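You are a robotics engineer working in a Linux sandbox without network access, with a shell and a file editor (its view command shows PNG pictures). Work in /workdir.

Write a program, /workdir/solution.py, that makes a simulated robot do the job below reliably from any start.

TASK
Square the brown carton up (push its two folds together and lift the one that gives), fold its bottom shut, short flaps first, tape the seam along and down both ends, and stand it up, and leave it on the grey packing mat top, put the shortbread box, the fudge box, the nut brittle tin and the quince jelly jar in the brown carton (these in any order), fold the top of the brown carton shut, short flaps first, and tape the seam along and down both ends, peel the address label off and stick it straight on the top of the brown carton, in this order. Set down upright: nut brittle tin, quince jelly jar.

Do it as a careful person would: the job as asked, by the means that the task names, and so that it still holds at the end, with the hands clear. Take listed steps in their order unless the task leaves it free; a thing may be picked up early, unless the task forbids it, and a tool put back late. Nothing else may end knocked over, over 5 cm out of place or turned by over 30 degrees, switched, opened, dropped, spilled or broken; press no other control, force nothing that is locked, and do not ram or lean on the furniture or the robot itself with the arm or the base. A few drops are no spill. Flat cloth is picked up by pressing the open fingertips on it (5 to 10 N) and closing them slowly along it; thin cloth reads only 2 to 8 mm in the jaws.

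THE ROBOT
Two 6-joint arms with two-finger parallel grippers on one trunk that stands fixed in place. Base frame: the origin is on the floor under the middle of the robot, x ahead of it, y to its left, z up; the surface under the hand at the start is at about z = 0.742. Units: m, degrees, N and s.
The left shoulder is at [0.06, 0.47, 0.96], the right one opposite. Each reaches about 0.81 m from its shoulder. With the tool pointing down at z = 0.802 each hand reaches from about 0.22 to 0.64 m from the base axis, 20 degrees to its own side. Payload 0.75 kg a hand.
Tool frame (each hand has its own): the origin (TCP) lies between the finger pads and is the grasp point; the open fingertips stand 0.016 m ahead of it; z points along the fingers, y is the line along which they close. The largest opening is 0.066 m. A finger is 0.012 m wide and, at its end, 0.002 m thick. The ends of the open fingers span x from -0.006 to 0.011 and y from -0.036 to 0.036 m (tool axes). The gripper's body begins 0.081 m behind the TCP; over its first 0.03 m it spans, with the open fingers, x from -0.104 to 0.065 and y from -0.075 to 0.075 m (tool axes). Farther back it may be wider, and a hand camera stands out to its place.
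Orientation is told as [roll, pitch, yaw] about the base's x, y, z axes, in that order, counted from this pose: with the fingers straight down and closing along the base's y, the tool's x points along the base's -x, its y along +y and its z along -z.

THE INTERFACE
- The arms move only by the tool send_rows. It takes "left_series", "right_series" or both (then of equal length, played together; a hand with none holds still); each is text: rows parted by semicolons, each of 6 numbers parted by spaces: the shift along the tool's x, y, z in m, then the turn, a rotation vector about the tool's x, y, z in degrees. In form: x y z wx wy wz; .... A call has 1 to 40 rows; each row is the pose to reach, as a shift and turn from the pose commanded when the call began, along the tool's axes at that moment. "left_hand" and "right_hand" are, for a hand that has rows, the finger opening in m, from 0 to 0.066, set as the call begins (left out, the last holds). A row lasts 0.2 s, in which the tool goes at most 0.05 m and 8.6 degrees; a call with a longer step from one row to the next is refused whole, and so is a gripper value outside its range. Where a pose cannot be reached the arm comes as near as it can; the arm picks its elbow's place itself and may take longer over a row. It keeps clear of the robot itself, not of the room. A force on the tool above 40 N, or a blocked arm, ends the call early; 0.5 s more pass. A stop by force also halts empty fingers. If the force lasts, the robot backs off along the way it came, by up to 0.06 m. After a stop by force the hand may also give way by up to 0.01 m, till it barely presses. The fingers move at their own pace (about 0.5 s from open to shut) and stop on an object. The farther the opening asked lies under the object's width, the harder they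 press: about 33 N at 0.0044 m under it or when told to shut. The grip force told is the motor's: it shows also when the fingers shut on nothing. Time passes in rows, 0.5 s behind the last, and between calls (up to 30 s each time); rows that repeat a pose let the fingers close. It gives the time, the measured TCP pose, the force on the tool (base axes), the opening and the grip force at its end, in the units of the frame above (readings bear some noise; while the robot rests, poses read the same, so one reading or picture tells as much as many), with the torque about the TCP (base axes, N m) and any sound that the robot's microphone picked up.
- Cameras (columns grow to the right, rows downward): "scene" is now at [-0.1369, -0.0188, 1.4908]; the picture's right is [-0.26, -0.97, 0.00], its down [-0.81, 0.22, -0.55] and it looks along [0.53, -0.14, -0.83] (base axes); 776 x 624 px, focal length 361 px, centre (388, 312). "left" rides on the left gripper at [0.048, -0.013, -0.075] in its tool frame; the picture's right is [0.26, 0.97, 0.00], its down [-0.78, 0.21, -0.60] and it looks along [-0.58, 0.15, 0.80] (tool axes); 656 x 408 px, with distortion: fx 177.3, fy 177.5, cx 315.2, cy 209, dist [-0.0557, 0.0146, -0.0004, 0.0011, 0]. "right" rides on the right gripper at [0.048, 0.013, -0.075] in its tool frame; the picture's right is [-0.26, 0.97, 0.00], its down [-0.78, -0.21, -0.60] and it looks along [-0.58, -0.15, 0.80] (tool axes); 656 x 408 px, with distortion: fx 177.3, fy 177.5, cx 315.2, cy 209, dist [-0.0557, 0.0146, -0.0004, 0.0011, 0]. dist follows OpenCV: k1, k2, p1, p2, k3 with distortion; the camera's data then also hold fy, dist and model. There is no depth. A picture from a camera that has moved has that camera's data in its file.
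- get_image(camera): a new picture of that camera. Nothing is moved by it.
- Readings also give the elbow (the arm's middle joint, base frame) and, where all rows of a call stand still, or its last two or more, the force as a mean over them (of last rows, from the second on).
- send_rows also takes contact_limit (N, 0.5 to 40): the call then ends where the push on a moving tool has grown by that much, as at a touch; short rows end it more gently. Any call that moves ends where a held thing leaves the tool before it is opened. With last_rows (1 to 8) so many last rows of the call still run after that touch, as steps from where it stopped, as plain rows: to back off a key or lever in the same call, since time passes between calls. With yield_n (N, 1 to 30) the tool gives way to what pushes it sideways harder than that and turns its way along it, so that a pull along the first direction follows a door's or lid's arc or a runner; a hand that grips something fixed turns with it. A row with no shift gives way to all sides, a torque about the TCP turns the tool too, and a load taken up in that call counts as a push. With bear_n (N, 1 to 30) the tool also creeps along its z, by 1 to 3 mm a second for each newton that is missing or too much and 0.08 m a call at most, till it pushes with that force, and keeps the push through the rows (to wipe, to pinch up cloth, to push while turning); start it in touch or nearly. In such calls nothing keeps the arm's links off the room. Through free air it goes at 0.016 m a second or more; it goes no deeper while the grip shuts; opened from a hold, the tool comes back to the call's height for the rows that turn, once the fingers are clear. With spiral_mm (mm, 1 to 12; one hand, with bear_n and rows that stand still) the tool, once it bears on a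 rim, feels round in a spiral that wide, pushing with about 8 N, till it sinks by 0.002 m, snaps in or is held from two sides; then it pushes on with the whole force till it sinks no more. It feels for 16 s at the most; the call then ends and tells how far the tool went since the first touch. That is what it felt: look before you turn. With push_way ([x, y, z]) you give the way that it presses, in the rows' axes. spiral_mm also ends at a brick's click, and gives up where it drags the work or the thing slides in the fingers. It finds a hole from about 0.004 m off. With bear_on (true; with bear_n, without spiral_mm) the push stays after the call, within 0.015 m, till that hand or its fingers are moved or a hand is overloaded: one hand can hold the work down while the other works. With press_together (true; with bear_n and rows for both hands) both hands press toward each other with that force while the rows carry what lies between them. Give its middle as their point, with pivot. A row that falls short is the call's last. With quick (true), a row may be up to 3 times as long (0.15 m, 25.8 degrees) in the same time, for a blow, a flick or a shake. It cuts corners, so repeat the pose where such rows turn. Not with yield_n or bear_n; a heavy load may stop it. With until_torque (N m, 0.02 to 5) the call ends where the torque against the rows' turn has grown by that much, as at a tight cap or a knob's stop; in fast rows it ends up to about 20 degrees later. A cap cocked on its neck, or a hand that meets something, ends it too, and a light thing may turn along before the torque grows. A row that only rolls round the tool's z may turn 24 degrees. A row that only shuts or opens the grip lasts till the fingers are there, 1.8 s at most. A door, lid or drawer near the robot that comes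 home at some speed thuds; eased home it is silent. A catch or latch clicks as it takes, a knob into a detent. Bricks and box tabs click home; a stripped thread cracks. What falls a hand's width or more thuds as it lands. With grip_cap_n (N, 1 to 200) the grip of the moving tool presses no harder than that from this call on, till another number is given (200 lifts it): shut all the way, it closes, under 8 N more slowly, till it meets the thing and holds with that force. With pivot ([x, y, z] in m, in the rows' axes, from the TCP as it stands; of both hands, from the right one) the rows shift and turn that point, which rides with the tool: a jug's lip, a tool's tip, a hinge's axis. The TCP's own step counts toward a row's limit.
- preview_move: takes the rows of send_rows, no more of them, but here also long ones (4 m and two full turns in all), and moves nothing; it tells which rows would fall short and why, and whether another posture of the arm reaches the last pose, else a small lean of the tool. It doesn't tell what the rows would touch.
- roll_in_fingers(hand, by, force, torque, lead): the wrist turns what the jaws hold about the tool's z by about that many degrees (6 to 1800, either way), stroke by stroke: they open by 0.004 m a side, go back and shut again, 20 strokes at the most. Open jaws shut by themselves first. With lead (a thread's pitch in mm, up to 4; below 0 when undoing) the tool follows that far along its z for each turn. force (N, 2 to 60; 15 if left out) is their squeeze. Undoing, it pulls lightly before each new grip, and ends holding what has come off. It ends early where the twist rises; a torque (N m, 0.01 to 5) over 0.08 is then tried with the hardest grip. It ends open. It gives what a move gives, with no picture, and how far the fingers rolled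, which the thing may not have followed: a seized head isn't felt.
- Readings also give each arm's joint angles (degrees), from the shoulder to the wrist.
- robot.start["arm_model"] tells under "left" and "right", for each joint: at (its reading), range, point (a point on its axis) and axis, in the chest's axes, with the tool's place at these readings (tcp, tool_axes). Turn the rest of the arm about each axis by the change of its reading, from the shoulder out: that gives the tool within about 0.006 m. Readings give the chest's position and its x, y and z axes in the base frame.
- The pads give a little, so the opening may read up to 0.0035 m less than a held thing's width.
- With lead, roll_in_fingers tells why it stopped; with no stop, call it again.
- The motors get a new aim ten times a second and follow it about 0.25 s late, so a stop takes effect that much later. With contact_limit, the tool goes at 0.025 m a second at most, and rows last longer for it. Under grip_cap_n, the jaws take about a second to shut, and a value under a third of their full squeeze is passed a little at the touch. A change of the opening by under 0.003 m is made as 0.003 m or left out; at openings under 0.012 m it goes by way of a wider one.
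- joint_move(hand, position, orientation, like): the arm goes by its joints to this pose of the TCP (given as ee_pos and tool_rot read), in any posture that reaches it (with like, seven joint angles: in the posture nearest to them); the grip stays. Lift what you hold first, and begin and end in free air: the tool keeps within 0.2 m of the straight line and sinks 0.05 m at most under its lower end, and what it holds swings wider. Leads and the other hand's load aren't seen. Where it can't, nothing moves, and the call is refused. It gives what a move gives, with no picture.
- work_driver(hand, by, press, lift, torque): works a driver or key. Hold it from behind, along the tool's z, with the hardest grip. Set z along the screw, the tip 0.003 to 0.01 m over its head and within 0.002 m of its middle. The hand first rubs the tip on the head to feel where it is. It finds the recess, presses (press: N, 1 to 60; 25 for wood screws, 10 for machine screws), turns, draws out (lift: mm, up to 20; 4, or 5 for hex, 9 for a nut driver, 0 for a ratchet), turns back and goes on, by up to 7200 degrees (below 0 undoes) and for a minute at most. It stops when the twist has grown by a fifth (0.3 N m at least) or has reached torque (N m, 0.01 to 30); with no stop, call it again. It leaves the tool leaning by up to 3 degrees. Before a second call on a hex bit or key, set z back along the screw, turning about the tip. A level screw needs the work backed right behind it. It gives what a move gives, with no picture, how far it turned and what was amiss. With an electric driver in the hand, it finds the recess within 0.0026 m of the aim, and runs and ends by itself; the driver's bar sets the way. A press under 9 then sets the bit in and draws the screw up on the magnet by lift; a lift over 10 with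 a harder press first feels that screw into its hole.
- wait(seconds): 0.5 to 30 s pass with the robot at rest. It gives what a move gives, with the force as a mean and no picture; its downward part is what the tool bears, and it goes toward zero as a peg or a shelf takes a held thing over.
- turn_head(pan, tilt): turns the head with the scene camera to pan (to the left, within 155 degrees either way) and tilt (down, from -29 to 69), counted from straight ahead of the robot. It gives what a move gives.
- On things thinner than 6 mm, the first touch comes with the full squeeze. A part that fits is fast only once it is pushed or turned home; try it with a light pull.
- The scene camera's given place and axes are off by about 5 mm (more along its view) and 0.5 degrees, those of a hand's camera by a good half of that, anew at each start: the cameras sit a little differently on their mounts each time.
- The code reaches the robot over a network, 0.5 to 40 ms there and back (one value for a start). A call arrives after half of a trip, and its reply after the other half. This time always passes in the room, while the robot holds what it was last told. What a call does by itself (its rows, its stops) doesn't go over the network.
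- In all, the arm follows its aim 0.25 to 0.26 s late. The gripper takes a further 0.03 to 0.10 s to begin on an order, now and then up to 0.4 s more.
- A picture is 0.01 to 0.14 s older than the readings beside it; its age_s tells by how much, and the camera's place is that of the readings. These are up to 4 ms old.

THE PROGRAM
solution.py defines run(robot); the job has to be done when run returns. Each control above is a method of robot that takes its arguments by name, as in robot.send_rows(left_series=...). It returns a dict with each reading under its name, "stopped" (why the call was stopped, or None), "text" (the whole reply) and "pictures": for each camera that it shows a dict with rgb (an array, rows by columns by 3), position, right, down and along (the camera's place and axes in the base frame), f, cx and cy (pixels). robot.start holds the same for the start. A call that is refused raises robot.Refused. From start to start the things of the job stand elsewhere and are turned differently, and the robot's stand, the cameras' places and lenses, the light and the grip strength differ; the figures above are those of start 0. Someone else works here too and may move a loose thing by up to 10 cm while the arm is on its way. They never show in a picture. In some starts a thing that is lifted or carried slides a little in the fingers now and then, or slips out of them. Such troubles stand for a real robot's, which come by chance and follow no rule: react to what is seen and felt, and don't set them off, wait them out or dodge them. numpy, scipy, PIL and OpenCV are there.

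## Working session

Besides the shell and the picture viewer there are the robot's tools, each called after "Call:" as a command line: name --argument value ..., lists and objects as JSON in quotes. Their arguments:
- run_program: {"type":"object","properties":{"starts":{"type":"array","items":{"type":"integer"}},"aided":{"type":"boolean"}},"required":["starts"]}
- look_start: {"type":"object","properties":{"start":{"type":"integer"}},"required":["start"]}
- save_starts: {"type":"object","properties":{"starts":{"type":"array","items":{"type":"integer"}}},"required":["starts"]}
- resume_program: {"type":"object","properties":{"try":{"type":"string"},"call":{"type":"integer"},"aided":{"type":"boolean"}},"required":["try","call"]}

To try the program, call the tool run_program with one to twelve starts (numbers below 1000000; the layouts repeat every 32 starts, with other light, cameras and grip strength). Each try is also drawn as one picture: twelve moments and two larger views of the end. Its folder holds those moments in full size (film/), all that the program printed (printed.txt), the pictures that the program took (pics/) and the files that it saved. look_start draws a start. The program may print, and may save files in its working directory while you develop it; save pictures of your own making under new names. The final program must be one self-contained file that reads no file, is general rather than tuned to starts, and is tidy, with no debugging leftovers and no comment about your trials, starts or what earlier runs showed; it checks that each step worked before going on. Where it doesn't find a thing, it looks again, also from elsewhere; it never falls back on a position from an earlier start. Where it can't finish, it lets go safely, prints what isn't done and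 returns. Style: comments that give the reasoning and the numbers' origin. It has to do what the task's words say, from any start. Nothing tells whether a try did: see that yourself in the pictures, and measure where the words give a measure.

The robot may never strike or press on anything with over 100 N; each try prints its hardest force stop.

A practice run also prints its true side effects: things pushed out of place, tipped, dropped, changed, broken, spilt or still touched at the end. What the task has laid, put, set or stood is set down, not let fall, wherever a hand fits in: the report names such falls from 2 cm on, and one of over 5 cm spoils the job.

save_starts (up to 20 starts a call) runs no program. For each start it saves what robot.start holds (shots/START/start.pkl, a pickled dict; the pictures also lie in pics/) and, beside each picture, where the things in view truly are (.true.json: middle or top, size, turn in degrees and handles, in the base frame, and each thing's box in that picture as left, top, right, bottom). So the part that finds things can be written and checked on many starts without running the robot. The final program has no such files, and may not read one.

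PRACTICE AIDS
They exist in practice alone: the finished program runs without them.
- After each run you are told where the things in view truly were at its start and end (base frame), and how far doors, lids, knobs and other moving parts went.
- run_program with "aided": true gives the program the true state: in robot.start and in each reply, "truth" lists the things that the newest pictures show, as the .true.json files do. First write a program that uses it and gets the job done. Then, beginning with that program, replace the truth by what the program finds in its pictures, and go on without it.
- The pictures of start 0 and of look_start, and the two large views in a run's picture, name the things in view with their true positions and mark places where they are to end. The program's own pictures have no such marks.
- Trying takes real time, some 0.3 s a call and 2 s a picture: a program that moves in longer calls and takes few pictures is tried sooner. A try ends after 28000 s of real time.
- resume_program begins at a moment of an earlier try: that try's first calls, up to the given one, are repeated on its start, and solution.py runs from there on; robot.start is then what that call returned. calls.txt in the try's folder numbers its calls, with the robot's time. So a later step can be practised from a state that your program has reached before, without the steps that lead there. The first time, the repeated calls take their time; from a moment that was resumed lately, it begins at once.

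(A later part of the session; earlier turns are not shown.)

View /workdir/tmp/m.png

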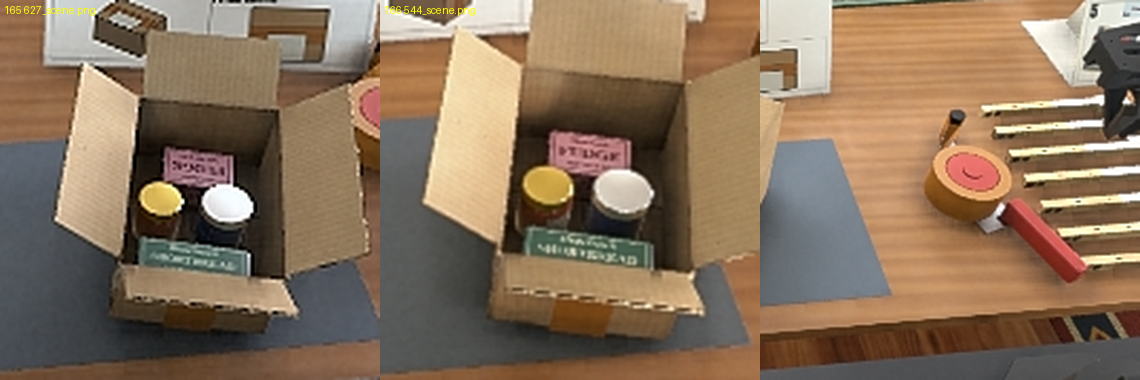

